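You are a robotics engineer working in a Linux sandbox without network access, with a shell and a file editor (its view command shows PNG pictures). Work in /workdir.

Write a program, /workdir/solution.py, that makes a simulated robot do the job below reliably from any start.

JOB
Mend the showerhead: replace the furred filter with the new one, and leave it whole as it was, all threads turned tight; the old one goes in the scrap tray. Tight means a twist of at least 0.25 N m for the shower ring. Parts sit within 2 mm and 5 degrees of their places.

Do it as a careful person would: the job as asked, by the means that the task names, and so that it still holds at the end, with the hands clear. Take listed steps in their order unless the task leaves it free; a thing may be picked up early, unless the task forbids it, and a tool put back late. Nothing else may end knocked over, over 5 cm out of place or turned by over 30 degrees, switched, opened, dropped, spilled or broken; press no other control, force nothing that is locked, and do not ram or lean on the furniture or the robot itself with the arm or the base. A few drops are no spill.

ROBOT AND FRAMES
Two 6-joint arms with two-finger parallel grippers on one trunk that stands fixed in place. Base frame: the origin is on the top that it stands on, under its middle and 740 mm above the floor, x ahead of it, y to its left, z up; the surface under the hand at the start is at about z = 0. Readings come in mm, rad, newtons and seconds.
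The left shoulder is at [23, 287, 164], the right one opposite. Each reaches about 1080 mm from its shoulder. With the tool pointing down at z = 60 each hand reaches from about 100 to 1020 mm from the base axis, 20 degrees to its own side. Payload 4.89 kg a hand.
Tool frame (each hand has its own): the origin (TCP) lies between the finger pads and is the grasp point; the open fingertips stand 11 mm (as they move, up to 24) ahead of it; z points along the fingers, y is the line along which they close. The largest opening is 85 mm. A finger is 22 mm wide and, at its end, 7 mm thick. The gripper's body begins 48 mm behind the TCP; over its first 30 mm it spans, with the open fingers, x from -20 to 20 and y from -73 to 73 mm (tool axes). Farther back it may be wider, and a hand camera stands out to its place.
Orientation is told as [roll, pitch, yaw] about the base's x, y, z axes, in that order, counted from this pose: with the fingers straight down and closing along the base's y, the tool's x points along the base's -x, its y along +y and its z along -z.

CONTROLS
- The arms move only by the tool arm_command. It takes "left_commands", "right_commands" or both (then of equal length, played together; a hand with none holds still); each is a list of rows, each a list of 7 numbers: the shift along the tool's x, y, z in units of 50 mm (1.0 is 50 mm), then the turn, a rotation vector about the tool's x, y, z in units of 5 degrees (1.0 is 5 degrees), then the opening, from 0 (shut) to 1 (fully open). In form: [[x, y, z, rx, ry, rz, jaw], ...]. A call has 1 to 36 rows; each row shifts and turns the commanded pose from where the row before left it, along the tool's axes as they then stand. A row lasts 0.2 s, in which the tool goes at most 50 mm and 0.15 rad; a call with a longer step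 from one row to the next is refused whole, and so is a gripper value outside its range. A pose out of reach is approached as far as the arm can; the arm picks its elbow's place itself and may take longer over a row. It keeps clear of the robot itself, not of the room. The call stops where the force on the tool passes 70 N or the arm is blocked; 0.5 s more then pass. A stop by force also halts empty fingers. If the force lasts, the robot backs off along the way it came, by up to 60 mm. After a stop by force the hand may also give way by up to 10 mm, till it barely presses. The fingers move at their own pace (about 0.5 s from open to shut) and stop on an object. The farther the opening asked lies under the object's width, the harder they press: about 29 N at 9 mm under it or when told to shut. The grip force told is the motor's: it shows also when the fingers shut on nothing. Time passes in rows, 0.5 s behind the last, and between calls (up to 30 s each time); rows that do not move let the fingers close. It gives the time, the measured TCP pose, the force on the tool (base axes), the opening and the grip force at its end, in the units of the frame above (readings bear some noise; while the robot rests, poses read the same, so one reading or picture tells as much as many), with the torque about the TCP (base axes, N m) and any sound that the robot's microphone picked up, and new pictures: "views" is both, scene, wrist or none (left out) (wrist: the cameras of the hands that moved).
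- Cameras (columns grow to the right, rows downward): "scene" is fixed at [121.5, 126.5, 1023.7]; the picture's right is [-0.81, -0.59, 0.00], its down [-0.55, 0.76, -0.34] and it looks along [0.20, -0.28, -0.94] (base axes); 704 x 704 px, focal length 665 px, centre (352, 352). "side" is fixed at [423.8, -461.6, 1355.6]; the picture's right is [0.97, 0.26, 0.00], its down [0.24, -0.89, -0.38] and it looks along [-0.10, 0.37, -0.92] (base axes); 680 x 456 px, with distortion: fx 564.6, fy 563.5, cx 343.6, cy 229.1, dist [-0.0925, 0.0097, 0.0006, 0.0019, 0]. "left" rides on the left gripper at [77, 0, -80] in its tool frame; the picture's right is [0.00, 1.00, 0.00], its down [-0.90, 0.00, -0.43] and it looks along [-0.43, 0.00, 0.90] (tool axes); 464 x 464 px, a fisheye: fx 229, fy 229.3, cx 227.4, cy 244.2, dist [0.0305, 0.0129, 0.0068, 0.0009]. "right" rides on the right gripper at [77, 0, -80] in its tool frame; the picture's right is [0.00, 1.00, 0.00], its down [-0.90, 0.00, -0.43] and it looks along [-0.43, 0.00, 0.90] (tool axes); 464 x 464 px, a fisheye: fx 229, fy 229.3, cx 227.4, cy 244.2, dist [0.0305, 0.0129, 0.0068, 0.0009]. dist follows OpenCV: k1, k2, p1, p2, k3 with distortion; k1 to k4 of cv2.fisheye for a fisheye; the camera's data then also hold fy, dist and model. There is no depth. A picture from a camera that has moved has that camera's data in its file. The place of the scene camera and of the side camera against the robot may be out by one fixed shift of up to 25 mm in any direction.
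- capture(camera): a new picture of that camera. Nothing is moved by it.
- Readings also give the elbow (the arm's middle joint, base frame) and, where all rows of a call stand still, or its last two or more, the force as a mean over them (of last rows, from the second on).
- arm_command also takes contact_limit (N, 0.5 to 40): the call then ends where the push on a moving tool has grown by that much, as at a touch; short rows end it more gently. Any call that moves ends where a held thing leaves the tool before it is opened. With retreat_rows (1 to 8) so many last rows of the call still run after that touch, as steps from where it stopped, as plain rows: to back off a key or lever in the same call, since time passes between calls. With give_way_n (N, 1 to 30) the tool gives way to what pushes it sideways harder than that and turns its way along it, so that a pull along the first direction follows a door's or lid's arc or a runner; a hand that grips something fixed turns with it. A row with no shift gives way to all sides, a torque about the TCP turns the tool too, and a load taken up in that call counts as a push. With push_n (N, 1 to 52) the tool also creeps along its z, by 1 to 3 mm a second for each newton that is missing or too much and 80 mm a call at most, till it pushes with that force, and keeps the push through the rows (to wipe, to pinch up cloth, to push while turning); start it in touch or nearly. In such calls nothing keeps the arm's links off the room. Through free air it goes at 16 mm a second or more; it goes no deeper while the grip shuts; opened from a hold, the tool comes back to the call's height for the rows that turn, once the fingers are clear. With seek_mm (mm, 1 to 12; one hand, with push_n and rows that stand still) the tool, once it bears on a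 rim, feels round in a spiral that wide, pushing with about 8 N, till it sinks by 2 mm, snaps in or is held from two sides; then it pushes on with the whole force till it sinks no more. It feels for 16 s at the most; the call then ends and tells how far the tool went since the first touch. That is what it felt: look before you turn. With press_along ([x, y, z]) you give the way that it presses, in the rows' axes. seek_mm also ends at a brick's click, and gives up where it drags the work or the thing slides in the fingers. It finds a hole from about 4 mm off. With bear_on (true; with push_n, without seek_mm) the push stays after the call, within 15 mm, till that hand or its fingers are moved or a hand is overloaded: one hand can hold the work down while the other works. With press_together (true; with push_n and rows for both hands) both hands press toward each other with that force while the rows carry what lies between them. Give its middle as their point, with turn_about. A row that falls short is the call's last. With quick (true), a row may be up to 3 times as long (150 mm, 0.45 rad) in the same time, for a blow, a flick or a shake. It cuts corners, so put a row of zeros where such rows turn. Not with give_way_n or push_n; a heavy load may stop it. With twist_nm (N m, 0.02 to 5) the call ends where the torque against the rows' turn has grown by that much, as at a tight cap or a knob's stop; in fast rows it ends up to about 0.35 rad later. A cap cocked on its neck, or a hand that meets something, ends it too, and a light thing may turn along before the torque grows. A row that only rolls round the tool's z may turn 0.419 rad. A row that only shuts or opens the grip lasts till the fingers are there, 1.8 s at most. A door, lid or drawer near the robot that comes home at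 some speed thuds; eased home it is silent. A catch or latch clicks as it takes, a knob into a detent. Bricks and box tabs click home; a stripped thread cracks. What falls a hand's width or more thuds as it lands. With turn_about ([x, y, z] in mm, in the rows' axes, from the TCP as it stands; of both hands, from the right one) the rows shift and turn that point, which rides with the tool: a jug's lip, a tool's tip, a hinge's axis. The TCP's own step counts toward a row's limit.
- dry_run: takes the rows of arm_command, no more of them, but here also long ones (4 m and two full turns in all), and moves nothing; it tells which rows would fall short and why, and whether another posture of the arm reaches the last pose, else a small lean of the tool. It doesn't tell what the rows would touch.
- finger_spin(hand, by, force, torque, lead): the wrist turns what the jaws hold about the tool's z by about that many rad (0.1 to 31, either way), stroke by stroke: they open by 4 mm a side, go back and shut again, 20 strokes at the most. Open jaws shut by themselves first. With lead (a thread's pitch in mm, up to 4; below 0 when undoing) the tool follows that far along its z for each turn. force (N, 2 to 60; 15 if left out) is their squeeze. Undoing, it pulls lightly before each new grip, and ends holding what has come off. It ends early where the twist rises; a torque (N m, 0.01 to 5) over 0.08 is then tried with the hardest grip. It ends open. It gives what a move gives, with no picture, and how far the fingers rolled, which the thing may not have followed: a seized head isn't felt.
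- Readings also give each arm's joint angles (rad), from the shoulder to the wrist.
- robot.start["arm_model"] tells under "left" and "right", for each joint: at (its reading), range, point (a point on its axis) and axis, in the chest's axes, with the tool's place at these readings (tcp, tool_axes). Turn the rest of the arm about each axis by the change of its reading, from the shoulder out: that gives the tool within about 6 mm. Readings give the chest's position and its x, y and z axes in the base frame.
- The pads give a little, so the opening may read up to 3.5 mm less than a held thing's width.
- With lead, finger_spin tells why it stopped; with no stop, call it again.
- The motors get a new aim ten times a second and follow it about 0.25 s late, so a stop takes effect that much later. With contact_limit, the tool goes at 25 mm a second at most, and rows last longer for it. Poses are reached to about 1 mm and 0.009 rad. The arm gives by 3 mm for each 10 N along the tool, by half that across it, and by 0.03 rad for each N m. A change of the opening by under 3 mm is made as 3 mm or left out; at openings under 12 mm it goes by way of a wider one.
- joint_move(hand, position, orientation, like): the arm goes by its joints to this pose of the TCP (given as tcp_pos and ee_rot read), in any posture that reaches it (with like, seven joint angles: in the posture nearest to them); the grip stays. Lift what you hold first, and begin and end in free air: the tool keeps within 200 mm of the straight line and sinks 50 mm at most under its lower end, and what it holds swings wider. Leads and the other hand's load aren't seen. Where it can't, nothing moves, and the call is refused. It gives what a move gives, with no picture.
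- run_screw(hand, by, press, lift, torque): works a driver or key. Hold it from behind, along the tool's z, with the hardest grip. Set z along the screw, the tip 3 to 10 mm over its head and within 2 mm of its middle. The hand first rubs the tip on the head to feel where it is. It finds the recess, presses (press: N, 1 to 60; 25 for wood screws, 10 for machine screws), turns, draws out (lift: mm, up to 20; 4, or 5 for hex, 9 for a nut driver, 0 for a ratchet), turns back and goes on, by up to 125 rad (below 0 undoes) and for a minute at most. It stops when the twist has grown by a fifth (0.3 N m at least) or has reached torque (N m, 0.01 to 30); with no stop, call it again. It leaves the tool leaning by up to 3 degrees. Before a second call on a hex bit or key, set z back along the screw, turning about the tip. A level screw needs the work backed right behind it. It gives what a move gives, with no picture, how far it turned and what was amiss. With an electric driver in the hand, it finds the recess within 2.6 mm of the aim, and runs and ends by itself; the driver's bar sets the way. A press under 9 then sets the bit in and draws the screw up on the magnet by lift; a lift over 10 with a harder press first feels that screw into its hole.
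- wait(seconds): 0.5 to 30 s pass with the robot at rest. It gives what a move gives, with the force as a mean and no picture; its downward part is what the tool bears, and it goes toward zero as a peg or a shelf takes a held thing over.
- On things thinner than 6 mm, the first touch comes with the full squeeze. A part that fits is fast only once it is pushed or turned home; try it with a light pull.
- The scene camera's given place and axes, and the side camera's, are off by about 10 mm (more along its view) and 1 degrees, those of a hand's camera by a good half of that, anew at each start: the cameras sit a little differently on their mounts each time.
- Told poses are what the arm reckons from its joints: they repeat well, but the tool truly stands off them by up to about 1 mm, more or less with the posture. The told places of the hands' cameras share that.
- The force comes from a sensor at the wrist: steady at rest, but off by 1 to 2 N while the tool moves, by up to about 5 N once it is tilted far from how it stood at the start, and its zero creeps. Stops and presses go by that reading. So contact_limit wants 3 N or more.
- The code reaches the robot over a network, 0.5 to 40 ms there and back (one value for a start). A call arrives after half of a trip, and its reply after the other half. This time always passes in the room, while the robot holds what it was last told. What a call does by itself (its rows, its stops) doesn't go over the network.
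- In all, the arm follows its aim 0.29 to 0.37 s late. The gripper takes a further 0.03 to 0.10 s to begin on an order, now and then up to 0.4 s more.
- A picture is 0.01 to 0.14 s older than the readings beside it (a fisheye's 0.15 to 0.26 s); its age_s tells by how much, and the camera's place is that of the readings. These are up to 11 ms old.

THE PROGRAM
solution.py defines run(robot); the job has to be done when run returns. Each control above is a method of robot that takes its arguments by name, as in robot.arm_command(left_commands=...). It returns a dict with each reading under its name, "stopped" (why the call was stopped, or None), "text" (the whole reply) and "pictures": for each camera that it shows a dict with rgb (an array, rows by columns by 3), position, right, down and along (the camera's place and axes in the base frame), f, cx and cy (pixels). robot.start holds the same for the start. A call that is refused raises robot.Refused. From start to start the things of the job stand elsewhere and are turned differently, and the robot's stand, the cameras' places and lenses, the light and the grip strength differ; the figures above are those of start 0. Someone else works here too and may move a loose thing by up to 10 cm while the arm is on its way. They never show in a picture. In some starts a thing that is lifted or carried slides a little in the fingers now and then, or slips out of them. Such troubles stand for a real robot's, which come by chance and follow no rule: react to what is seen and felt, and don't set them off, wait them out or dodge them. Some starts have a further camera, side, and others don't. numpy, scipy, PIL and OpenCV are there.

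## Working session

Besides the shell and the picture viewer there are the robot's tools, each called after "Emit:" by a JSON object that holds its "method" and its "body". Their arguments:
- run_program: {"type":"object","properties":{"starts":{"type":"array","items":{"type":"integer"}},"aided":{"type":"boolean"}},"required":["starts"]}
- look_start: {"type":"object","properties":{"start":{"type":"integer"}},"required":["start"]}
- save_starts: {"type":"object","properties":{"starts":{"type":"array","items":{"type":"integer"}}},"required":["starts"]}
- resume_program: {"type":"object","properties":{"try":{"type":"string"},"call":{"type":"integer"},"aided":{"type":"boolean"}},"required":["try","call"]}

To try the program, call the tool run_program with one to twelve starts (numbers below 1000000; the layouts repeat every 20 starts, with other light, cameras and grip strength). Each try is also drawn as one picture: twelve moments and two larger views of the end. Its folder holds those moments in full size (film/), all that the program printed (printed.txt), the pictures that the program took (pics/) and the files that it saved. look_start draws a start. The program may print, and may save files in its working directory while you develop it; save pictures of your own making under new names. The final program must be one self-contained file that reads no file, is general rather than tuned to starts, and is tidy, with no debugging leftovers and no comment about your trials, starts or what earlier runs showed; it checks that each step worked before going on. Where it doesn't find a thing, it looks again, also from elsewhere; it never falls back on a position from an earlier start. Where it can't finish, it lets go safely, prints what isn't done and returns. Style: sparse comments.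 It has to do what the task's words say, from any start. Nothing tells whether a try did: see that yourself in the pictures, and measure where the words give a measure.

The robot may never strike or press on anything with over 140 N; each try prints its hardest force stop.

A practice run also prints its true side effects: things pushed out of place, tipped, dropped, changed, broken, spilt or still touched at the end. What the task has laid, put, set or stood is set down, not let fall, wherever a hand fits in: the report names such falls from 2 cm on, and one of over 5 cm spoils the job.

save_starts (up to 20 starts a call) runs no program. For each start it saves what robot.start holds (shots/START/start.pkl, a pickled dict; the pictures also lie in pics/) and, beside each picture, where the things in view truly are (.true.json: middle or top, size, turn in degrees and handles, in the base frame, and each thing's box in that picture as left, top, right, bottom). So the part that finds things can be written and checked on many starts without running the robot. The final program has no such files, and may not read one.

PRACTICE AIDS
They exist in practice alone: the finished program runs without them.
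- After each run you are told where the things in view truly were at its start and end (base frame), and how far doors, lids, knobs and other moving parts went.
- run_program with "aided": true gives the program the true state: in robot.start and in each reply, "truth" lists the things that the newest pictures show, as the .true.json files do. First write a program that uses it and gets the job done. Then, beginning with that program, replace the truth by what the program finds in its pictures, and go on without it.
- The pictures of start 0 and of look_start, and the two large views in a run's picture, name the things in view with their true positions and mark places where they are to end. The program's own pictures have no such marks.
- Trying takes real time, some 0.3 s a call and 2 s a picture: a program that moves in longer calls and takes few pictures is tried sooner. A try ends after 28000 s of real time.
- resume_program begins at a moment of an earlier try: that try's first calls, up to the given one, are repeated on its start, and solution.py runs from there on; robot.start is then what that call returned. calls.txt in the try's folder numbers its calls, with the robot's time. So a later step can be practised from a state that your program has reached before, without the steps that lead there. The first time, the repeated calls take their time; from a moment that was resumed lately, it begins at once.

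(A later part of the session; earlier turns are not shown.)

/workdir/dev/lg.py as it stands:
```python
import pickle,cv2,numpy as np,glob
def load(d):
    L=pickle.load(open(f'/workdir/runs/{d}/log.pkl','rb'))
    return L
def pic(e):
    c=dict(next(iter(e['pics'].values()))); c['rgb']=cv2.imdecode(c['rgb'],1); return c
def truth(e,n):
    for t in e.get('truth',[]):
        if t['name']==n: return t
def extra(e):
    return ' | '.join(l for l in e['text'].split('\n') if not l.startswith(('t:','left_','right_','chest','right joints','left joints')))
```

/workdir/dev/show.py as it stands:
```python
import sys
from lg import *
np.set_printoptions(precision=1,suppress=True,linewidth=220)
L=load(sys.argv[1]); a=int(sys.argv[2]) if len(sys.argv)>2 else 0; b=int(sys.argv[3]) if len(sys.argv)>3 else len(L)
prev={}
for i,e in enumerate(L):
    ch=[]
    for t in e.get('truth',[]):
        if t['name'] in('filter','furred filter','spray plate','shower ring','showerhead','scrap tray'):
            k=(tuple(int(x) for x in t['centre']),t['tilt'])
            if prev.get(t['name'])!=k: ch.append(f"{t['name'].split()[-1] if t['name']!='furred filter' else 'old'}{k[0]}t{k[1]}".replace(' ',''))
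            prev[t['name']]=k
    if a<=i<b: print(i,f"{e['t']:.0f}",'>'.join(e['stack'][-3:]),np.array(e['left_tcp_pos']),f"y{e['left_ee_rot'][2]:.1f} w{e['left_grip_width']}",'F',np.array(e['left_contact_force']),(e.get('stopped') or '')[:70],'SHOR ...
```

```bash
cd /workdir/dev && python3 show.py 008_start21 | cut -c1-210
```

```text
0 0 __init__ [546.2 128.7 267.5] y0.0 w85.1 F [0.  0.3 0.4]    filter(221,-98,21)t0 plate(300,-80,55)t0 ring(300,-80,50)t0 tray(380,190,23)t0 showerhead(300,-4,32)t0
1 2 survey>rise [546.1 128.4 310.1] y0.0 w85.1 F [-0.3  0.3 -0.3]    
2 4 survey>overview>move [300.2   0.6 300.5] y0.0 w85.1 F [ 0.3  0.6 -0.4]    
3 5 survey>overview>look [300.3   0.6 300.6] y0.0 w85.1 F [ 0.7  0.3 -0.2]    
4 7 survey>rise [300.3   0.6 300.5] y0.0 w85.1 F [ 0.7  0.4 -0.2]    
5 9 survey>move [300.3   0.6 300.6] y0.0 w85.1 F [ 0.6  0.7 -0.1]    
6 11 survey>measure_head>move [302.  -87.7 189.8] y0.0 w85.1 F [0.  0.3 0.3]    
7 12 survey>measure_head>look [302.2 -87.4 189.8] y0.0 w85.1 F [-0.3  0.4  0.2]    
8 13 survey>measure_head>move [381.1 -89.5 104.8] y0.0 w85.1 F [-0.2  0.1  0.4]    
9 14 survey>measure_head>look [381.  -89.5 105. ] y0.0 w85.1 F [-0.2  0.   0.2]    
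10 18 survey>measure_head>move [303.6 -89.7 104.6] y1.6 w85.1 F [ 0.4  0.2 -0.1]    
11 19 survey>measure_head>look [303.8 -89.7 104.5] y1.6 w85.1 F [ 0.2  0.2 -0.4]    
12 22 survey>measure_head>move [303.6 -89.7 104.3] y0.0 w85.1 F [0.2 0.2 0.2]    
13 23 survey>measure_head>look [303.6 -89.7 104.3] y0.0 w85.1 F [ 0.3 -0.1  0.2]    
14 26 survey>measure_head>move [303.9 -89.4 106.1] y-1.6 w85.1 F [0.3 0.1 0.3]    
15 27 survey>measure_head>look [303.9 -89.4 106.1] y-1.6 w85.1 F [0.4 0.1 0.2]    
16 28 survey>measure_head>move [ 303.9 -166.4  104.7] y-1.6 w85.1 F [ 0.   0.1 -0.1]    
17 29 survey>measure_head>look [ 303.6 -166.2  104.9] y-1.6 w85.1 F [-0.1  0.5  0.3]    
18 33 survey>measure_head>move [304.5 -88.8 104.6] y-3.1 w85.1 F [ 0.1 -0.3  0. ]    
19 34 survey>measure_head>look [304.4 -89.2 104.5] y-3.1 w85.1 F [ 0.  -0.5  0.3]    
20 35 survey>measure_head>move [303.  -89.1 190.1] y3.1 w85.1 F [ 0.1  0.3 -0.4]    
21 36 survey>measure_head>look [303.3 -89.  190.2] y3.1 w85.1 F [-0.3  0.1 -0.6]    
22 42 survey>measure_head>move [300.3 -80.   99.7] y0.0 w0.0 F [0.2 0.1 0.5]    
23 46 survey>measure_head>lower [300.6 -80.4  88. ] y0.0 w0.0 F [ 0.2 -0.3  0.8] stopped in row 16 (left hand): the force on the tool changed by as muc   
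24 47 survey>measure_head>rise [300.4 -80.6 104.4] y0.0 w0.0 F [ 0.   0.3 -0.6]    
25 49 unscrew>reach_round_ring>move [300.  -79.7 105.3] y-0.0 w75.2 F [ 0.1 -0.1 -0.5]    
26 50 reach_round_ring>settle>move [300.2 -79.7  84.9] y-0.0 w75.2 F [-0.1  0.2  0.2]    
27 51 reach_round_ring>settle>move [298.9 -80.2  84.9] y-0.0 w75.2 F [0.  0.1 0.1]    
28 52 reach_round_ring>settle>move [300.3 -79.6  84.7] y-0.0 w75.2 F [0.1 0.1 0.1]    
29 54 unscrew>reach_round_ring>lower [300.5 -80.3  65.3] y-0.0 w75.2 F [0.5 0.  0.2]    
30 118 unscrew>spin [299.3 -80.3  74.8] y1.7 w58.0 F [ 0.   0.  -0.8] it has come off its thread and is still held   ring(299,-80,60)t0
31 120 park>carry>rise [299.3 -80.5  92.6] y1.7 w58.0 F [ 0.  -0.2 -0.7]    ring(300,-81,78)t0
32 120 park>carry>move [299.4 -80.4  91.6] y1.7 w58.0 F [-0.1 -0.2 -0.9]    ring(300,-81,76)t0
33 122 park>carry>move [ 325.2 -147.3   91.3] y1.7 w58.0 F [ 0.3  0.6 -0.7]    ring(325,-147,76)t1
34 123 park>carry>move [ 325.1 -147.2   72.2] y1.7 w58.0 F [-0.2  0.4  0. ]    ring(325,-147,57)t1
35 125 park>carry>move [ 347.  -207.5   72.2] y1.7 w58.0 F [ 0.3  1.  -0.2]    ring(347,-207,57)t1
36 127 park>set_down>lower [ 347.2 -207.5   47.5] y1.7 w58.0 F [-0.4  0.1 -0.1]    ring(347,-208,32)t1
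37 129 park>set_down>lower [ 347.3 -208.    34.7] y1.7 w58.0 F [0.1 0.2 0.6] stopped in row 9 (left hand): the force on the tool changed by as much   ring(347,-208,20)t0
38 131 set_down>release>fingers [ 347.3 -208.    34.7] y1.7 w72.0 F [-0.1 -0.2  0.3]    
39 134 set_down>release>rise [ 347.1 -207.8  105.9] y1.7 w72.0 F [-0.3  0.4  0. ]    
40 138 examine>hover>move [300.  -79.8 104.5] y-0.0 w59.1 F [ 0.2 -0.1 -0.3]    
41 138 examine>hover>look [300.  -79.9 104.6] y0.0 w59.1 F [-0.1  0.1 -0.3]    
42 139 bring>pick>move [300.  -79.9 104.6] y0.0 w59.1 F [-0.2  0.1 -0.2]    
43 140 pick>settle>move [299.3 -80.5  98.3] y0.0 w59.1 F [ 0.3  0.1 -0.2]    
44 141 pick>settle>move [299.4 -80.5  98.2] y0.0 w59.1 F [-0.1  0.   0.4]    
45 144 bring>pick>lower [299.4 -80.9  78.7] y0.0 w59.1 F [-0.2  0.2  0.2]    
46 146 pick>clasp>fingers [299.4 -80.9  78.9] y0.0 w40.7 F [-0.3  0.4  0.9]    plate(300,-81,55)t0
47 147 park>carry>rise [299.7 -80.2 102.3] y0.0 w40.7 F [ 0.1 -0.2 -0.6]    plate(300,-80,79)t0
48 148 park>carry>move [299.8 -80.2 103.6] y0.0 w40.7 F [ 0.4 -0.1 -0.8]    plate(300,-80,80)t0
49 150 park>carry>move [354.3 -33.1 103.3] y0.0 w40.7 F [-0.1 -0.3 -0.5]    plate(355,-33,80)t0
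50 151 park>carry>move [354.6 -33.7  83.1] y0.0 w40.7 F [0.3 0.5 0.1]    plate(355,-34,59)t0
51 153 park>carry>move [402.8   9.1  83. ] y0.0 w40.7 F [-0.2 -0.1 -0.1]    plate(403,9,59)t0
52 155 park>set_down>lower [402.4   9.1  59.5] y0.0 w40.7 F [0.1 0.1 0.5]    plate(403,9,36)t0
53 157 park>set_down>lower [402.7   8.5  44.7] y0.0 w40.7 F [ 0.8 -0.2  0.7] stopped in row 10 (left hand): the force on the tool changed by as muc   plate(403,9,21)t0
54 159 set_down>release>fingers [402.7   8.5  44.7] y0.0 w55.7 F [0.3 0.1 0.3]    
55 162 set_down>release>rise [402.6   8.8 105.6] y0.0 w55.7 F [ 0.1  0.3 -0.6]    
56 164 examine>hover>move [299.  -80.4 105.3] y0.0 w30.4 F [ 0.5  0.4 -0.4]    
57 165 examine>hover>look [299.2 -80.3 105.5] y0.0 w30.4 F [ 0.7  0.4 -0.1]    old(300,-80,43)t0
58 166 bring>pick>move [299.1 -80.4 105.5] y0.0 w30.4 F [0.3 0.4 0. ]    
59 167 bring>pick>fingers [299.1 -80.4 105.4] y0.0 w15.6 F [ 0.7  0.3 -0.3]    
60 168 pick>settle>move [300.5 -80.5  89.3] y0.0 w15.6 F [-0.1 -0.3  0.3]    
61 169 pick>settle>move [299.5 -80.4  89.1] y0.0 w15.6 F [ 0.3 -0.1 -0.4]    
62 170 pick>settle>move [300.1 -79.9  90.1] y0.0 w15.6 F [-0.2 -0.2 -0.4]    
63 173 bring>pick>lower [300.  -80.1  69.2] y0.0 w15.2 F [ 0.2 -1.2  1.1]    
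64 175 pick>clasp>fingers [300.  -80.1  69.1] y0.0 w12.0 F [ 0.2 -0.2 -0.1]    
65 176 discard>carry>rise [300.1 -80.3  92.6] y0.0 w12.0 F [ 0.1  0.3 -0.6]    old(300,-80,66)t0
66 178 discard>carry>move [300.  -80.1  93.6] y0.0 w12.0 F [ 0.1  0.  -0.5]    old(300,-80,67)t0
67 181 discard>carry>move [430.2 177.8  93.9] y0.0 w12.0 F [ 0.5 -0.2 -0.2]    old(430,178,68)t0
68 182 bring>discard>look [430.1 177.6  93.8] y0.0 w12.0 F [ 0.5 -0.6 -0.2]    old(430,178,67)t0
69 183 discard>carry>move [429.6 178.4  85.4] y0.0 w12.0 F [0.  0.2 0.3]    old(430,178,59)t0
70 184 discard>carry>move [381.3 189.6  85.5] y0.0 w12.0 F [ 0.4  0.1 -0.3]    old(381,190,59)t1
71 186 discard>set_down>lower [381.4 189.7  64.9] y0.0 w12.0 F [-0.1  0.4  0. ]    old(381,190,39)t1
72 189 discard>set_down>lower [381.5 189.8  51.1] y0.0 w12.0 F [ 0.8 -0.2  1.1] stopped in row 10 (left hand): the force on the tool changed by as muc   old(381,190,25)t0
73 191 set_down>release>fingers [381.5 189.8  51.1] y0.0 w26.5 F [ 0.6 -0.3  0.1]    
74 193 set_down>release>rise [381.5 189.8 105.1] y0.0 w26.5 F [-0.2  0.4 -0.5]    
75 196 examine>hover>move [ 227.4 -108.2  104.9] y0.0 w30.4 F [ 0.4  0.5 -0.2]    
76 197 examine>hover>look [ 227.5 -108.1  104.9] y0.0 w30.4 F [ 0.2  0.5 -0.2]    
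77 198 examine>hover>rise [ 227.5 -108.1  104.9] y0.0 w30.4 F [0.1 0.7 0. ]    
78 201 examine>hover>move [ 226.9 -107.2  104.8] y-1.0 w30.4 F [0.4 0.2 0.4]    
79 202 examine>hover>look [ 226.9 -107.3  104.9] y-1.0 w30.4 F [0.1 0.7 0.1]    
80 204 examine>hover>rise [ 226.9 -107.3  104.9] y-1.0 w30.4 F [-0.1  0.4  0. ]    
81 206 examine>hover>move [220.7 -98.1 105.3] y0.0 w30.4 F [-0.3  0.3  0. ]    
82 207 examine>hover>look [220.7 -98.1 105.4] y-0.0 w30.4 F [-0.3 -0.1 -0.2]    
83 210 examine>hover>move [220.6 -98.2 105.2] y-1.0 w30.4 F [0.3 0.4 0. ]    
84 210 examine>hover>look [220.6 -98.2 105.2] y-1.0 w30.4 F [ 0.1  0.1 -0.1]    
85 214 bring>pick>move [220.6 -98.3 105.1] y-0.0 w30.4 F [ 0.2  0.1 -0.3]    
86 216 pick>settle>move [220.8 -98.8  67.3] y-0.0 w30.4 F [0.1 0.4 0.4]    
87 216 pick>settle>move [221.4 -98.   67.6] y-0.0 w30.4 F [-0.6  0.1  0.2]    
88 217 pick>settle>move [220.6 -98.4  67.4] y-0.0 w30.4 F [-0.7  0.3  0.2]    
89 220 bring>pick>lower [221.2 -98.9  47.6] y-0.0 w30.4 F [0.1 0.  0.3]    
90 222 pick>clasp>fingers [221.2 -98.9  47.5] y-0.0 w12.0 F [0.1 0.1 0. ]    filter(221,-99,21)t0
91 225 insert>carry>rise [220.8 -98.6  93.5] y-0.0 w12.0 F [ 0.   0.3 -0.5]    filter(221,-99,67)t0
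92 226 insert>carry>move [220.8 -98.6  93.4] y-0.0 w12.0 F [ 0.3  0.1 -0.5]    
93 228 insert>carry>move [371.9 -79.7  93.5] y-0.0 w12.0 F [-0.6 -0.1 -0.3]    filter(372,-80,67)t0
94 229 bring>insert>look [372.  -79.8  93.5] y-0.0 w12.0 F [-0.7  0.  -0.1]    
95 230 insert>carry>move [372.  -79.8  93.5] y-0.0 w12.0 F [-0.4  0.  -0.3]    
96 231 insert>carry>move [299.8 -80.4  94. ] y-0.0 w12.0 F [ 0.4 -0.3 -0.8]    filter(300,-81,67)t0
97 232 insert>settle>move [299.9 -80.3  90.6] y-0.0 w12.0 F [ 0.4  0.1 -0.2]    filter(300,-81,64)t0
98 237 bring>insert>lower [300.  -80.6  69.5] y-0.0 w12.0 F [-0.2  0.  -0.1] stopped in row 21 (left hand): the force on the tool changed by as muc   filter(300,-81,43)t0
99 239 insert>release>fingers [300.2 -80.3  69.7] y-0.0 w15.2 F [-0.3  0.1  0. ]    
100 241 insert>release>rise [300. -80. 105.] y-0.0 w15.2 F [-0.2  0.2 -0.5]    
101 242 insert>hover>rise [300.  -80.  104.9] y-0.0 w15.2 F [-0.2  0.2 -0.8]    
102 244 insert>hover>move [300.  -80.  104.9] y-0.0 w30.4 F [-0.3  0.2 -0.7]    
103 244 insert>hover>look [300.  -80.  104.9] y-0.0 w30.4 F [-0.2  0.  -0.6]    
104 245 examine>hover>rise [300.  -80.  104.9] y-0.0 w30.4 F [-0.4  0.2 -0.9]    
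105 247 examine>hover>move [402.3   8.5 105.2] y0.0 w59.1 F [-0.2 -0.1  0.2]    
106 248 examine>hover>look [402.    8.  105.2] y0.0 w59.1 F [-0.3 -0.2 -0.5]    
107 249 bring>pick>move [402.    8.  105.2] y-0.0 w59.1 F [-0.4  0.  -0.3]    
108 251 pick>settle>move [403.    8.9  64.3] y-0.0 w59.1 F [-0.2  0.2  0.1]    
109 252 pick>settle>move [403.    8.9  64.4] y-0.0 w59.1 F [-0.5  0.   0. ]    
110 253 pick>settle>move [403.5   8.1  64.5] y-0.0 w59.1 F [0.1 0.3 0. ]    
111 255 bring>pick>lower [403.1   7.7  44.7] y-0.0 w59.1 F [-0.5  0.3  0. ]    
112 257 pick>clasp>fingers [403.1   7.7  44.7] y-0.0 w40.7 F [0.  0.3 0.1]    plate(403,8,21)t0
113 259 insert>carry>rise [403.    7.8  82.7] y-0.0 w40.7 F [-0.2 -0.1 -0.5]    plate(403,8,59)t0
114 260 insert>carry>move [403.    7.8  82.6] y-0.0 w40.7 F [ 0.1  0.  -0.7]    
115 262 insert>carry>move [371.5 -80.6  82.2] y-0.0 w40.7 F [ 0.3  0.3 -0.6]    plate(371,-80,59)t0
116 263 bring>insert>look [371.8 -80.3  82.2] y-0.0 w40.7 F [ 0.1  0.2 -0.7]    plate(372,-80,59)t1
117 264 insert>carry>rise [371.7 -80.   90.4] y-0.0 w40.7 F [-0.2  0.3 -0.7]    plate(372,-80,67)t1
118 265 insert>carry>move [371.9 -79.9  90.3] y-0.0 w40.7 F [-0.2  0.  -0.7]    plate(372,-80,67)t0
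119 267 insert>carry>move [299.7 -81.3  91.2] y-0.0 w40.7 F [ 0.2 -0.1 -0.6]    plate(300,-82,67)t0
120 268 insert>settle>move [300.2 -80.   87.4] y-0.0 w40.7 F [ 0.1  0.  -0.3]    plate(300,-80,64)t0
121 268 insert>settle>move [299.1 -80.6  88.3] y-0.0 w40.7 F [ 0.4 -0.1  0.1]    plate(299,-81,64)t0
122 269 insert>settle>move [300.3 -80.1  86.9] y-0.0 w40.7 F [-0.3 -0.3  0. ]    plate(300,-80,63)t0
123 272 bring>insert>lower [300.5 -80.7  78.5] y-0.0 w40.7 F [-0.1  0.2  0.4] stopped in row 10 (left hand): the force on the tool changed by as muc   plate(300,-81,55)t0
124 274 insert>release>fingers [300.6 -80.8  78.4] y-0.0 w55.7 F [-0.5  0.2  0.3]    
125 275 insert>release>rise [300.2 -80.5 105. ] y-0.0 w55.7 F [-0.6 -0.1 -0.5]    
126 276 insert>hover>rise [300.2 -80.5 105. ] y-0.0 w55.7 F [-0.2 -0.1 -0.7]    
127 278 insert>hover>move [300.2 -80.5 104.9] y-0.0 w59.6 F [-0.3 -0.3 -0.7]    
128 279 insert>hover>look [300.2 -80.5 104.9] y-0.0 w59.6 F [-0.2  0.  -0.7]    
129 280 examine>hover>rise [300.2 -80.5 104.9] y-0.0 w59.6 F [-0.3  0.  -0.6]    
130 282 examine>hover>move [ 346.8 -208.2  105.1] y-0.5 w75.7 F [-0.1  0.4 -0.1]    
131 282 examine>hover>look [ 347.  -208.1  105.4] y-0.5 w75.7 F [-0.8  0.6 -0.1]    
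132 284 bring>pick>move [ 347.1 -208.   105.4] y-0.5 w75.7 F [-0.4  0.5  0. ]    
133 285 pick>settle>move [ 347.1 -208.    53.8] y-0.5 w75.7 F [ 0.3 -0.4 -0.3]    
134 288 bring>pick>lower [ 347.  -208.1   33.4] y-0.5 w75.7 F [-0.1  0.1  0.3]    
135 290 pick>clasp>fingers [ 347.  -208.1   33.4] y-0.5 w57.3 F [-0.3 -0.1  0.4]    
136 292 insert>carry>rise [ 346.7 -207.7   71. ] y-0.5 w57.3 F [-0.1 -0.6 -0.9]    ring(347,-208,57)t0
137 293 insert>carry>move [ 346.7 -207.8   71.2] y-0.5 w57.3 F [ 0.  -0.3 -1.2]    ring(347,-208,58)t0
138 295 insert>carry>move [ 362.9 -117.5   72.2] y-0.5 w57.3 F [-0.3 -0.4 -0.3]    ring(363,-118,58)t0
139 296 bring>insert>look [ 362.7 -117.6   71.9] y-0.5 w57.3 F [-0.6 -0.4 -0.6]    
140 297 insert>carry>rise [ 362.9 -117.6   91.4] y-0.5 w57.3 F [ 0.1  0.  -0.7]    ring(363,-118,78)t0
141 298 insert>carry>move [ 362.9 -117.6   91.3] y-0.5 w57.3 F [-0.1  0.  -1.2]    
142 300 insert>carry>move [299.9 -80.7  92. ] y-0.5 w57.3 F [ 0.5 -0.1 -0.7]    ring(300,-81,78)t0
143 301 insert>settle>move [300.  -80.7  92. ] y-0.5 w57.3 F [ 0.   0.1 -0.7]    
144 302 insert>settle>move [300.2 -81.7  91.8] y-0.5 w57.3 F [-0.2  0.  -0.2]    ring(301,-82,78)t0
145 302 insert>settle>move [299.9 -80.8  91.7] y-0.5 w57.3 F [ 0.2 -0.1 -0.2]    ring(300,-81,78)t0
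146 308 bring>insert>lower [299.7 -80.6  68.2] y-0.5 w56.8 F [ 0.4 -0.2  1.1] stopped in row 23 (left hand): the force on the tool changed by as muc   ring(300,-81,54)t0
147 309 insert>release>fingers [299.7 -80.6  68.2] y-0.5 w72.0 F [-0.2  0.1  0.3]    
148 311 insert>release>rise [299.5 -80.8 105.5] y-0.5 w72.0 F [-0.3  0.1 -0.1]    
149 312 insert>hover>move [300.2 -81.7 104.5] y-0.5 w75.9 F [-0.4 -0.1 -0.4]    
150 313 insert>hover>look [300.2 -81.6 104.5] y-0.5 w75.9 F [ 0.1  0.3 -0.4]    
151 315 tighten>reach_round_ring>move [300.1 -80.6 105.3] y0.0 w75.9 F [-0.1  0.1 -0.3]    
152 316 reach_round_ring>settle>move [300.1 -81.6  88.1] y0.0 w75.9 F [ 0.1 -0.1 -0.3]    
153 317 reach_round_ring>settle>move [299.8 -80.8  89.1] y0.0 w75.9 F [ 0.2  0.2 -0.5]    
154 318 reach_round_ring>settle>move [300.3 -81.3  88. ] y0.0 w75.9 F [0.1 0.1 0. ]    
155 320 tighten>reach_round_ring>lower [300.3 -81.4  68.5] y0.0 w75.9 F [ 0.2 -0.2  0. ]    
156 376 tighten>spin [298.6 -80.6  65.6] y-2.4 w71.5 F [ 0.1  0.2 -0.2] the twist at the wrist rose to the torque asked for   filter(300,-80,43)t0 plate(300,-80,55)t0 ring(299,-80,50)t0 showerhead(299,-4,32)t0
157 377 tighten>fingers [298.6 -80.7  65.6] y-2.4 w75.7 F [-0.1  0.2 -0.4]    
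158 379 tighten>hover>rise [298.9 -79.5 105.3] y-2.4 w75.7 F [ 0.1  0.1 -0.7]    
159 383 tighten>hover>move [300.1 -81.8 104.9] y-0.0 w75.7 F [-0.3  0.   0. ]    
160 384 tighten>hover>look [300.1 -81.8 104.8] y-0.0 w75.7 F [ 0.1 -0.5 -0.3]    
161 385 let_go>rise [300.1 -81.8 104.9] y-0.0 w75.7 F [ 0.1 -0.3 -0.1]    
162 388 rise [299.9 -81.6 252.1] y-0.0 w75.7 F [-0.1  0.1 -1.1]    
```

View /workdir/runs/008_start21/film.png

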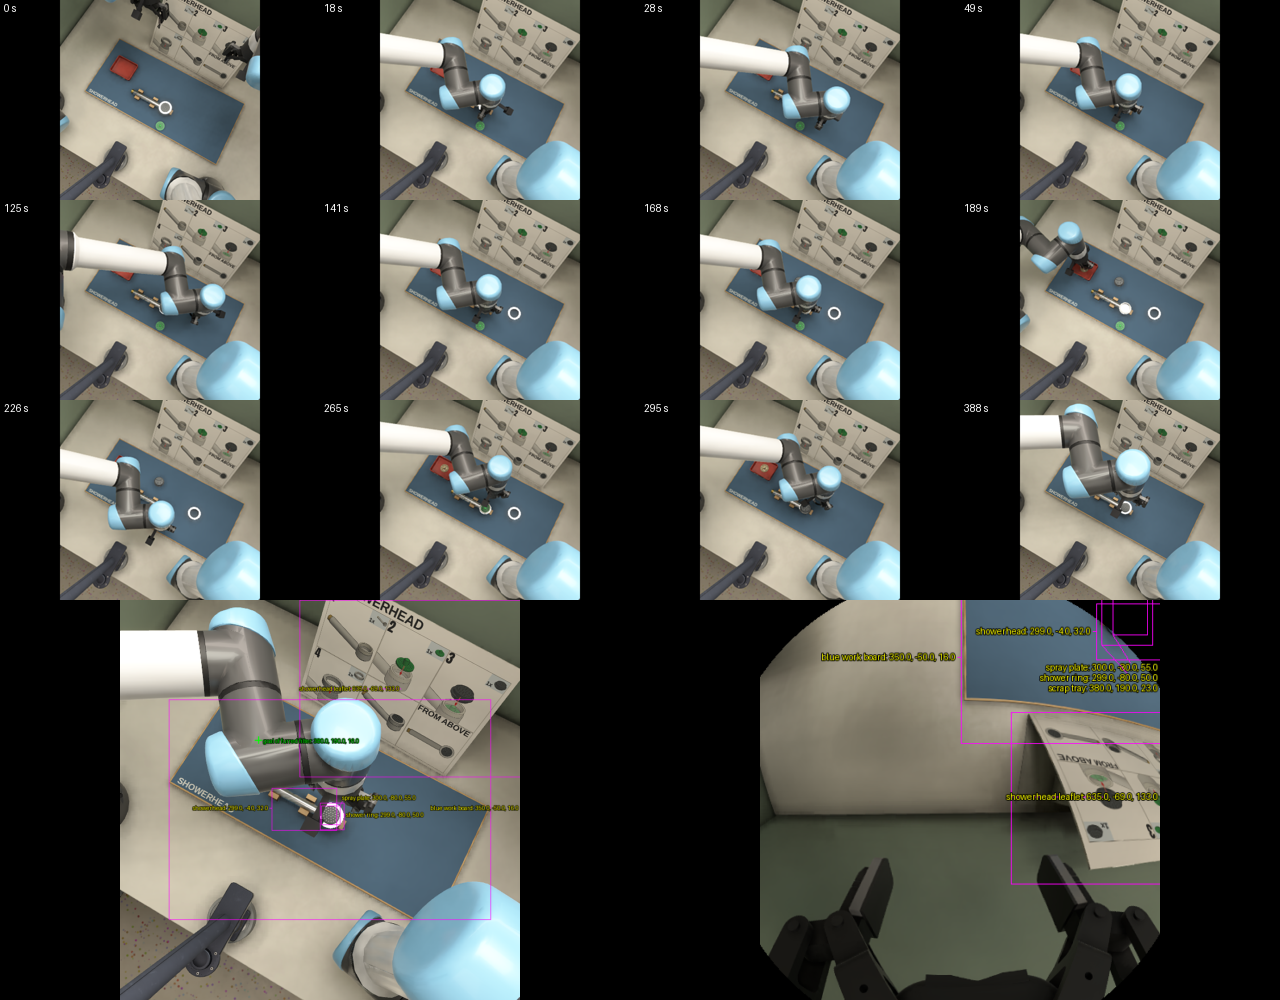

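Emit:
{"method": "run_program", "body": {"starts": [32,24,28,34,31,38], "aided": true}}

```text
start 32: the program ran to its end; ended at 421 s after 192 calls; force stops 0; side effects: none; picture: runs/009_start32/film.png
truly, at the start (base frame, mm): filter middle [85.0, -137.0, 19.0], turned -96.0 degrees; spray plate middle [200.0, -30.0, 55.0], turned -90.0 degrees; shower ring middle [200.0, -30.0, 50.0], turned -90.0 degrees; scrap top [280.0, 240.0, 16.0], turned -90.0 degrees; showerhead leaflet middle [541.0, -12.0, 133.0], turned -91.0 degrees; scrap tray middle [280.0, 240.0, 23.0], turned -90.0 degrees
truly, at the end (base frame, mm): filter middle [200.0, -29.0, 43.0], turned -102.0 degrees; spray plate middle [200.0, -29.0, 55.0], turned -94.0 degrees; shower ring middle [199.0, -29.0, 50.0], turned -10.0 degrees; furred filter middle [283.0, 240.0, 25.0], turned -89.0 degrees; scrap top [280.0, 240.0, 16.0], turned -90.0 degrees; showerhead middle [200.0, 47.0, 32.0], turned -90.0 degrees; blue work board middle [250.0, 0.0, 16.0], turned -90.0 degrees; scrap tray middle [280.0, 240.0, 23.0], turned -90.0 degrees; showerhead leaflet middle [541.0, -12.0, 133.0], turned -91.0 degrees; letter box door of flat 7 middle [162.0, -596.0, 267.0], turned to 0.0 degrees (shut 0.0, open 88.0)
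truly, parts that move: letter box door of flat 7 turns from 0 (shut) to 88 (open) degrees: 0 at the start, 0 to 0 on the way, 0 at the end
Trying again: the hand didn't get where it was sent.
Trying again: the new filter has to be laid flat first.
The showerhead is mended.

start 24: the program ran to its end; ended at 397 s after 174 calls; force stops 0; side effects: none; picture: runs/009_start24/film.png
truly, at the start (base frame, mm): filter middle [157.0, 24.0, 21.0], turned 12.0 degrees; spray plate middle [250.0, 20.0, 55.0], turned -90.0 degrees; shower ring middle [250.0, 20.0, 50.0], turned -90.0 degrees; scrap top [330.0, 290.0, 16.0], turned -90.0 degrees; showerhead leaflet middle [591.0, 55.0, 133.0], turned -92.0 degrees; blue work board middle [300.0, 50.0, 16.0], turned -90.0 degrees; scrap tray middle [330.0, 290.0, 23.0], turned -90.0 degrees; showerhead middle [250.0, 96.0, 32.0], turned -90.0 degrees
truly, at the end (base frame, mm): filter middle [250.0, 21.0, 43.0], turned 12.0 degrees; spray plate middle [250.0, 20.0, 55.0], turned -90.0 degrees; shower ring middle [250.0, 20.0, 50.0], turned -3.0 degrees; furred filter middle [332.0, 290.0, 25.0], turned -90.0 degrees; scrap top [330.0, 290.0, 16.0], turned -90.0 degrees; showerhead middle [250.0, 97.0, 32.0], turned -90.0 degrees; blue work board middle [300.0, 50.0, 16.0], turned -90.0 degrees; scrap tray middle [330.0, 290.0, 23.0], turned -90.0 degrees; showerhead leaflet middle [591.0, 55.0, 133.0], turned -92.0 degrees; letter box door of flat 7 middle [212.0, -546.0, 267.0], turned to 0.0 degrees (shut 0.0, open 88.0); letter box door of flat 5 middle [212.0, -546.0, 392.0], turned to 0.0 degrees (shut 0.0, open 88.0)
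truly, parts that move: letter box door of flat 7 turns from 0 (shut) to 88 (open) degrees: 0 at the start, 0 to 0 on the way, 0 at the end; letter box door of flat 5 turns from 0 (shut) to 88 (open) degrees: 0 at the start, 0 to 0 on the way, 0 at the end
The showerhead is mended.

start 28: the program ran to its end; ended at 701 s after 461 calls; force stops 0; side effects: none; picture: runs/009_start28/film.png
truly, at the start (base frame, mm): filter middle [182.0, -72.0, 21.0], turned -57.0 degrees; spray plate middle [250.0, -80.0, 55.0], turned -90.0 degrees; shower ring middle [250.0, -80.0, 50.0], turned -90.0 degrees; scrap top [330.0, 190.0, 16.0], turned -90.0 degrees; showerhead leaflet middle [596.0, -129.0, 133.0], turned -89.0 degrees; scrap tray middle [330.0, 190.0, 23.0], turned -90.0 degrees; blue work board middle [300.0, -50.0, 16.0], turned -90.0 degrees; showerhead middle [250.0, -4.0, 32.0], turned -90.0 degrees
truly, at the end (base frame, mm): filter middle [250.0, -79.0, 43.0], turned -56.0 degrees; spray plate middle [250.0, -80.0, 55.0], turned -92.0 degrees; shower ring middle [249.0, -80.0, 50.0], turned 1.0 degrees; furred filter middle [331.0, 190.0, 25.0], turned -90.0 degrees; scrap top [330.0, 190.0, 16.0], turned -90.0 degrees; showerhead middle [249.0, -3.0, 32.0], turned -90.0 degrees; blue work board middle [300.0, -50.0, 16.0], turned -90.0 degrees; scrap tray middle [330.0, 190.0, 23.0], turned -90.0 degrees; showerhead leaflet middle [596.0, -129.0, 133.0], turned -89.0 degrees; letter flap of flat 7 middle [212.0, -646.0, 300.0], turned to -0.0 degrees (shut 0.0, open 80.0); letter box door of flat 7 middle [212.0, -646.0, 267.0], turned to 0.0 degrees (shut 0.0, open 88.0); letter box door of flat 5 middle [212.0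, -646.0, 392.0], turned to 0.0 degrees (shut 0.0, open 88.0)
truly, parts that move: letter flap of flat 7 turns from 0 (shut) to 80 (open) degrees: -0 at the start, -0 to -0 on the way, -0 at the end; letter box door of flat 7 turns from 0 (shut) to 88 (open) degrees: 0 at the start, 0 to 0 on the way, 0 at the end; letter box door of flat 5 turns from 0 (shut) to 88 (open) degrees: 0 at the start, 0 to 0 on the way, 0 at the end
Trying again: the shower ring didn't go in.
Trying again: the shower ring didn't go in.
Trying again: the shower ring didn't go in.
The showerhead is mended.

start 34: the program ran to its end; ended at 188 s after 82 calls; force stops 0; side effects: none; picture: runs/009_start34/film.png
truly, at the start (base frame, mm): filter middle [196.0, -265.0, 21.0], turned -51.0 degrees; spray plate middle [300.0, -80.0, 55.0], turned -90.0 degrees; shower ring middle [300.0, -80.0, 50.0], turned -90.0 degrees; scrap top [380.0, 190.0, 16.0], turned -90.0 degrees; showerhead leaflet middle [631.0, -36.0, 133.0], turned -91.0 degrees; scrap tray middle [380.0, 190.0, 23.0], turned -90.0 degrees; letter flap of flat 7 middle [262.0, -646.0, 300.0], turned to -0.0 degrees (shut 0.0, open 80.0); letter box door of flat 7 middle [262.0, -646.0, 267.0], turned to 0.0 degrees (shut 0.0, open 88.0)
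truly, at the end (base frame, mm): filter middle [196.0, -265.0, 21.0], turned -51.0 degrees; spray plate middle [411.0, -29.0, 21.0], turned -89.0 degrees; shower ring middle [344.0, -201.0, 20.0], turned 10.0 degrees; furred filter middle [381.0, 191.0, 25.0], turned -90.0 degrees; scrap top [380.0, 190.0, 16.0], turned -90.0 degrees; showerhead middle [300.0, -3.0, 32.0], turned -90.0 degrees; blue work board middle [350.0, -50.0, 16.0], turned -90.0 degrees; letter box door of flat 7 middle [262.0, -646.0, 267.0], turned to 0.0 degrees (shut 0.0, open 88.0); letter flap of flat 7 middle [262.0, -646.0, 300.0], turned to -0.0 degrees (shut 0.0, open 80.0); showerhead leaflet middle [631.0, -36.0, 133.0], turned -91.0 degrees
truly, parts that move: letter flap of flat 7 turns from 0 (shut) to 80 (open) degrees: -0 at the start, -0 to -0 on the way, -0 at the end; letter box door of flat 7 turns from 0 (shut) to 88 (open) degrees: 0 at the start, 0 to 0 on the way, 0 at the end; letter box lock of flat 7 turns from 0 (shut) to 90 (open) degrees: 0 at the start, 0 to 0 on the way, 0 at the end
Trying again: the hand didn't get where it was sent.
Trying again: the hand didn't get where it was sent.
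Trying again: the hand didn't get where it was sent.
Trying again: the hand didn't get where it was sent.
Trying again: the hand didn't get where it was sent.
Trying again: the hand didn't get where it was sent.
Trying again: the hand didn't get where it was sent.
Trying again: the hand didn't get where it was sent.
Stopped: the new filter couldn't be handled. Not done: fit the new filter, fit the spray plate, put the ring on, tighten the ring.

start 31: the program ran to its end; ended at 196 s after 82 calls; force stops 0; side effects: none; picture: runs/009_start31/film.png
truly, at the start (base frame, mm): filter middle [196.0, -251.0, 21.0], turned -53.0 degrees; spray plate middle [300.0, -80.0, 55.0], turned -90.0 degrees; shower ring middle [300.0, -80.0, 50.0], turned -90.0 degrees; scrap top [380.0, 190.0, 16.0], turned -90.0 degrees; showerhead leaflet middle [628.0, -61.0, 133.0], turned -90.0 degrees; scrap tray middle [380.0, 190.0, 23.0], turned -90.0 degrees; blue work board middle [350.0, -50.0, 16.0], turned -90.0 degrees; showerhead middle [300.0, -4.0, 32.0], turned -90.0 degrees
truly, at the end (base frame, mm): filter middle [196.0, -251.0, 21.0], turned -53.0 degrees; spray plate middle [401.0, -45.0, 21.0], turned -90.0 degrees; shower ring middle [348.0, -196.0, 20.0], turned 10.0 degrees; furred filter middle [381.0, 190.0, 25.0], turned -90.0 degrees; scrap top [380.0, 190.0, 16.0], turned -90.0 degrees; showerhead middle [300.0, -2.0, 32.0], turned -90.0 degrees; blue work board middle [350.0, -50.0, 16.0], turned -90.0 degrees; showerhead leaflet middle [628.0, -61.0, 133.0], turned -90.0 degrees
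Trying again: the hand didn't get where it was sent.
Trying again: the hand didn't get where it was sent.
Trying again: the hand didn't get where it was sent.
Trying again: the hand didn't get where it was sent.
Trying again: the hand didn't get where it was sent.
Trying again: the hand didn't get where it was sent.
Trying again: the hand didn't get where it was sent.
Trying again: the hand didn't get where it was sent.
Stopped: the new filter couldn't be handled. Not done: fit the new filter, fit the spray plate, put the ring on, tighten the ring.

start 38: the program ran to its end; ended at 482 s after 246 calls; force stops 0; side effects: none; picture: runs/009_start38/film.png
truly, at the start (base frame, mm): filter middle [197.0, -38.0, 21.0], turned -47.0 degrees; spray plate middle [300.0, -30.0, 55.0], turned -90.0 degrees; shower ring middle [300.0, -30.0, 50.0], turned -90.0 degrees; scrap top [380.0, 240.0, 16.0], turned -90.0 degrees; showerhead leaflet middle [637.0, -22.0, 133.0], turned -89.0 degrees; scrap tray middle [380.0, 240.0, 23.0], turned -90.0 degrees; blue work board middle [350.0, 0.0, 16.0], turned -90.0 degrees; showerhead middle [300.0, 46.0, 32.0], turned -90.0 degrees
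truly, at the end (base frame, mm): filter middle [300.0, -28.0, 43.0], turned -47.0 degrees; spray plate middle [299.0, -28.0, 55.0], turned -124.0 degrees; shower ring middle [299.0, -29.0, 50.0], turned 0.0 degrees; furred filter middle [382.0, 241.0, 25.0], turned -90.0 degrees; scrap top [380.0, 240.0, 16.0], turned -90.0 degrees; showerhead middle [300.0, 48.0, 32.0], turned -90.0 degrees; blue work board middle [350.0, 0.0, 16.0], turned -90.0 degrees; scrap tray middle [380.0, 240.0, 23.0], turned -90.0 degrees; showerhead leaflet middle [637.0, -22.0, 133.0], turned -89.0 degrees
Trying again: the spray plate wasn't caught.
Trying again: the head wasn't seen.
The showerhead is mended.
```

```bash
cd /workdir/dev && python3 show.py 009_start34 70 84 | cut -c1-200; python3 -c "
from lg import *
L=load('009_start34')
for i in (73,74,75): print(i,L[i]['kw'].get('left_commands',[[0]])[-1],extra(L[i])[:600],L[i]['left_joint angles'],L[i]['right_elbow'],L[i]['right_tcp_pos'])
L=load('009_start32')
for i,e in enumerate(L):
    if 'out of reach' in e.get('text','') or 'block' in (e.get('stopped') or ''): print(i,e['stack'],e['left_tcp_pos'],e['left_ee_rot'],extra(e)[:600])
"
```

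```text
70 171 discard>set_down>lower [382.2 191.1  51.5] y0.0 w12.1 F [0.2 0.5 0.5] stopped in row 10 (left hand): the force on the tool changed by as muc   old(381,191,25)t0
71 172 set_down>release>fingers [382.2 191.1  51.5] y0.0 w26.5 F [ 0.   0.7 -0.1]    
72 175 set_down>release>rise [381.9 191.1 104.1] y0.0 w26.5 F [-0.1  0.5 -0.6]    
73 176 examine>hover>rise [381.8 191.2 104.9] y0.0 w26.5 F [ 0.   0.7 -0.5]    
74 181 examine>hover>move [ 215.7 -221.2  105.4] y-2.8 w30.4 F [ 0.   0.8 -0.4]  SHORT  
75 182 examine>hover>move [ 215.9 -221.   105.5] y-2.8 w30.4 F [ 0.1  0.8 -0.5]  SHORT  
76 182 examine>hover>move [ 215.8 -221.   105.4] y-2.8 w30.4 F [ 0.   0.9 -0.2]  SHORT  
77 183 examine>hover>move [ 215.8 -221.   105.5] y-2.8 w30.4 F [-0.2  1.  -0.6]  SHORT  
78 184 examine>hover>move [ 215.8 -221.   105.4] y-2.8 w30.4 F [ 0.   0.9 -0.4]  SHORT  
79 185 examine>hover>move [ 215.8 -221.   105.4] y-2.8 w30.4 F [ 0.   1.  -0.5]  SHORT  
80 186 examine>hover>move [ 215.8 -221.   105.4] y-2.8 w30.4 F [ 0.1  0.9 -0.4]  SHORT  
81 186 examine>hover>move [ 215.8 -221.   105.4] y-2.8 w30.4 F [ 0.1  0.7 -0.5]  SHORT  
82 188 rise [ 216.  -220.6  192.5] y-2.8 w30.4 F [-0.2  0.6 -0.3]  SHORT  
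73 [0.0, 0.0, -0.010038610325923401, 0.0, 0.0, 0.0, 0.3058823529411765]  [0.274, -0.087, 0.0, 2.316, 2.225, 1.574, 0.278] [117.0, -425.0, 584.9] [624.0, -402.9, 319.3]
74 [-0.19214327580814453, 0.34703126549990765, 0.00023845558696307303, 0.0, 0.0, 1.4413750987083138, 0.35294117647058826] left hand out of reach, approached as far as the arm can: row 23 (row 23: the arm would meet the other arm; short by 12.0 mm and 0.087 rad) [1.129, 0.499, 0.0, 1.576, 2.073, 1.574, -1.686] [117.0, -425.0, 584.9] [624.0, -403.0, 319.3]
75 [-0.15254593704930597, 0.3058567154358326, 0.0053204632246922744, 0.0, 0.0, 1.2474920447115507, 0.35294117647058826] left hand out of reach, approached as far as the arm can: row 1 (row 1: the arm would meet the other arm; short by 17.0 mm and 0.105 rad) [1.129, 0.499, 0.0, 1.578, 2.075, 1.574, -1.684] [117.0, -425.0, 584.9] [624.0, -402.9, 319.4]
50 ['bring', 'park', 'carry', 'move'] [217.4, -169.7, 82.2] [-0.002, 0.002, 0.525] left hand out of reach, approached as far as the arm can: row 5 (row 5: the arm would meet the other arm; short by 16.0 mm and 0.0 rad)
51 ['bring', 'let_go', 'park', 'carry', 'move'] [217.5, -169.4, 81.3] [-0.002, 0.002, 0.525] left hand out of reach, approached as far as the arm can: row 1 (row 1: the arm would meet the other arm; short by 6.0 mm and 0.0 rad)
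52 ['bring', 'let_go', 'set_down', 'lower'] [217.5, -169.4, 81.4] [-0.002, 0.002, 0.525] left hand out of reach, approached as far as the arm can: row 1 (row 1: the arm would meet the other arm; short by 3.0 mm and 0.0 rad)
96 ['bring', 'pick', 'move'] [88.1, -137.0, 104.3] [0.0, 0.005, -0.529] left hand out of reach, approached as far as the arm can: row 17 (row 17: the arm would meet the other arm; short by 0.0 mm and 0.122 rad)
```

```bash
cd /workdir/dev && python3 show.py 009_start32 72 135 | cut -c1-190
```

```text
72 181 examine>hover>look [200.9 -29.5 105.8] y0.5 w29.6 F [ 0.2 -0.9  0. ]    
73 182 bring>pick>move [201.  -29.6 105.8] y0.5 w29.6 F [ 0.  -1.2  0.4]    
74 184 bring>pick>fingers [201.  -29.6 105.7] y0.5 w15.7 F [-0.1 -1.   0.3]    
75 185 pick>settle>move [200.7 -28.9  88.8] y0.5 w15.7 F [-0.2 -0.5  0.8]    
76 186 pick>settle>move [201.1 -29.9  90. ] y0.5 w15.7 F [-0.3  0.3  0.4]    
77 187 pick>settle>move [201. -30.  89.] y0.5 w15.7 F [-0.9  0.   0.2]    
78 190 bring>pick>lower [200.7 -29.8  69.5] y0.5 w15.7 F [-0.1  0.4  1.1] stopped in row 10 (left hand): the force on the tool changed by as muc   
79 191 pick>clasp>fingers [200.7 -29.8  69.6] y0.5 w12.0 F [0.  0.  1.4]    
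80 193 discard>carry>rise [200.8 -29.7  94.6] y0.5 w12.0 F [-0.5  0.2 -0.1]    old(201,-29,68)t0
81 194 discard>carry>move [200.6 -29.5  93.1] y0.5 w12.0 F [-0.4  0.6  0.4]    old(201,-30,67)t1
82 197 discard>carry>move [318.6 260.   94.2] y0.5 w12.0 F [-0.5 -0.7 -0.1]    old(319,260,68)t0
83 198 bring>discard>look [318.6 259.8  94.1] y0.5 w12.0 F [-0.6 -0.8 -0.1]    old(319,260,67)t0
84 199 discard>carry>move [318.7 260.1  85.2] y0.5 w12.0 F [ 0.3 -0.1  0.3]    old(319,260,59)t1
85 200 discard>carry>move [281.2 240.1  85.2] y0.5 w12.0 F [-0.2 -0.4  0.1]    old(281,240,59)t0
86 202 discard>set_down>lower [281.8 240.1  65.9] y0.5 w12.0 F [ 0.7 -0.5  0.3]    old(282,240,39)t0
87 204 discard>set_down>lower [282.4 239.8  51.4] y0.5 w12.0 F [ 0.1 -0.2  0.6] stopped in row 10 (left hand): the force on the tool changed by as muc   filter(84,-137,19)t40 old(283,240,25)
88 206 set_down>release>fingers [282.4 239.8  51.4] y0.5 w25.9 F [ 0.  -0.3  0.3]    
89 208 set_down>release>rise [281.2 240.2 104.4] y0.5 w25.9 F [0.  0.3 0.1]    
90 209 examine>hover>rise [281.7 240.3 105.4] y0.5 w25.9 F [0.  0.  0.5]    
91 213 examine>hover>move [  87.3 -136.9  105. ] y-1.6 w30.1 F [0.4 1.  0.3]    
92 214 examine>hover>look [  87.3 -137.   104.9] y-1.6 w30.1 F [0.2 0.1 0.1]    
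93 215 examine>hover>rise [  87.3 -137.   104.9] y-1.6 w30.1 F [0.3 0.2 0.2]    
94 218 examine>hover>move [  88.1 -136.9  104.4] y-2.6 w30.1 F [0.  0.2 0.6]    
95 218 examine>hover>look [  88.  -136.9  104.3] y-2.6 w30.1 F [0.  0.  0.7]    
96 224 bring>pick>move [  88.1 -137.   104.3] y-0.5 w30.1 F [ 0.  -0.3  0.5]  SHORT  
97 225 pick>settle>move [  74.9 -138.    60.7] y-0.5 w30.1 F [-0.1 -0.1  1. ]    
98 228 bring>pick>lower [  74.9 -138.4   41.2] y-0.5 w30.1 F [ 0.7 -0.3  0.9]    filter(86,-137,20)t10
99 230 pick>clasp>fingers [  74.9 -138.3   42.2] y-0.5 w12.8 F [-1.1  0.2  3.3]    filter(82,-142,19)t21
100 233 park>carry>rise [  74.9 -138.4  106.7] y-0.5 w12.5 F [-0.3 -0.1  0.1]    filter(82,-142,83)t19
101 234 park>carry>move [  75.  -138.5  108.9] y-0.5 w12.5 F [ 0.5  0.1 -0.4]    filter(82,-143,85)t19
102 237 park>carry>move [300.6  -8.5 108.1] y-0.5 w12.5 F [-0.6  0.   1. ]    filter(308,-13,84)t19
103 240 park>set_down>lower [300.2  -8.9  70.8] y-0.5 w12.5 F [-0.5 -0.4  1.1]    filter(308,-13,47)t19
104 243 park>set_down>lower [300.8  -9.2  49.5] y-0.5 w12.0 F [-0.3 -0.2  0.7] stopped in row 12 (left hand): the force on the tool changed by as muc   filter(308,-13,26)t16
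105 244 set_down>release>fingers [299.6  -8.6  49.5] y-0.5 w25.9 F [-0.1 -0.7  0.6]    filter(310,-15,21)t0
106 247 set_down>release>rise [299.7  -8.9 104.6] y-0.5 w25.9 F [-0.1 -0.4  0.2]    
107 248 bring>let_go>rise [299.6  -8.8 104.4] y-0.5 w25.9 F [-0.1 -0.3  0.2]    
108 249 examine>hover>rise [299.7  -8.9 105.5] y-0.5 w25.9 F [-0.1 -0.5  0. ]    
109 250 examine>hover>move [300.6  -9.2 105.6] y0.0 w30.1 F [-0.5 -0.1 -0.2]    
110 251 examine>hover>look [300.6  -9.3 105.6] y-0.0 w30.1 F [-0.3  0.  -0.2]    
111 252 examine>hover>move [311.2 -15.  104.3] y-0.0 w30.1 F [-0.4  0.1 -0.1]    
112 253 examine>hover>look [311.  -14.9 104.3] y-0.0 w30.1 F [-0.5  0.1  0. ]    
113 254 bring>pick>move [311.1 -14.9 104.3] y0.0 w30.1 F [-0.2 -0.5 -0.3]    
114 255 pick>settle>move [310.9 -14.6  67.9] y0.0 w30.1 F [-0.3 -0.2  0.5]    
115 256 pick>settle>move [310.9 -14.6  67.9] y0.0 w30.1 F [-0.3 -0.3  0.5]    
116 257 pick>settle>move [310.4 -15.9  67.2] y0.0 w30.1 F [-0.2  0.   0. ]    
117 259 bring>pick>lower [310.5 -15.5  47. ] y0.0 w30.1 F [-0.5  0.   0.4]    
118 261 pick>clasp>fingers [310.5 -15.6  46.9] y0.0 w11.5 F [-0.2  0.2  0.4]    filter(310,-16,21)t0
119 263 insert>carry>rise [310.2 -15.4  84.1] y0.0 w11.5 F [ 0.  -0.1 -0.5]    filter(310,-15,58)t0
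120 264 insert>carry>move [310.4 -15.4  85.2] y0.0 w11.5 F [-0.8 -0.2 -0.5]    filter(310,-16,59)t1
121 265 insert>carry>move [272.4 -28.6  84.9] y0.0 w11.5 F [-0.1 -0.1  0.1]    filter(272,-29,59)t0
122 266 bring>insert>look [272.8 -28.5  85. ] y0.0 w11.5 F [-0.2  0.1  0.4]    filter(273,-29,59)t0
123 267 insert>carry>rise [272.9 -28.6  93.2] y0.0 w11.5 F [-0.1 -0.2 -0.4]    filter(273,-29,67)t0
124 268 insert>carry>move [272.9 -28.6  93. ] y0.0 w11.5 F [-0.3 -0.2 -0.5]    
125 269 insert>carry>move [200.1 -29.1  92.4] y0.0 w11.5 F [ 0.6 -0.5  0.1]    filter(200,-29,67)t1
126 270 insert>settle>move [200.2 -29.   90.5] y0.0 w11.5 F [0.1 0.1 0.6]    filter(200,-29,64)t0
127 274 bring>insert>lower [200.4 -29.5  68.8] y0.0 w11.5 F [-0.5 -0.1  1.3] stopped in row 20 (left hand): the force on the tool changed by as muc   filter(200,-30,43)t0
128 276 insert>release>fingers [200.4 -29.4  69. ] y0.0 w15.7 F [0.  0.6 2. ]    
129 278 insert>release>rise [200.8 -28.9 104.5] y0.0 w16.0 F [ 0.  -0.4  0.3]    
130 279 insert>hover>rise [200.8 -29.1 105.5] y0.0 w16.0 F [ 0.  -0.3  0.1]    
131 280 insert>hover>move [200.6 -29.1 104.4] y0.0 w30.1 F [-0.1 -0.2  0. ]    
132 280 insert>hover>look [200.6 -29.1 104.5] y0.0 w30.1 F [ 0.  -0.3  0. ]    
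133 281 examine>hover>rise [200.8 -28.9 105.2] y0.0 w30.1 F [-0.4 -0.3  0.2]    
134 286 examine>hover>move [ 221.9 -203.3  104.7] y-2.6 w58.9 F [-0.2  0.  -0.3]    
```

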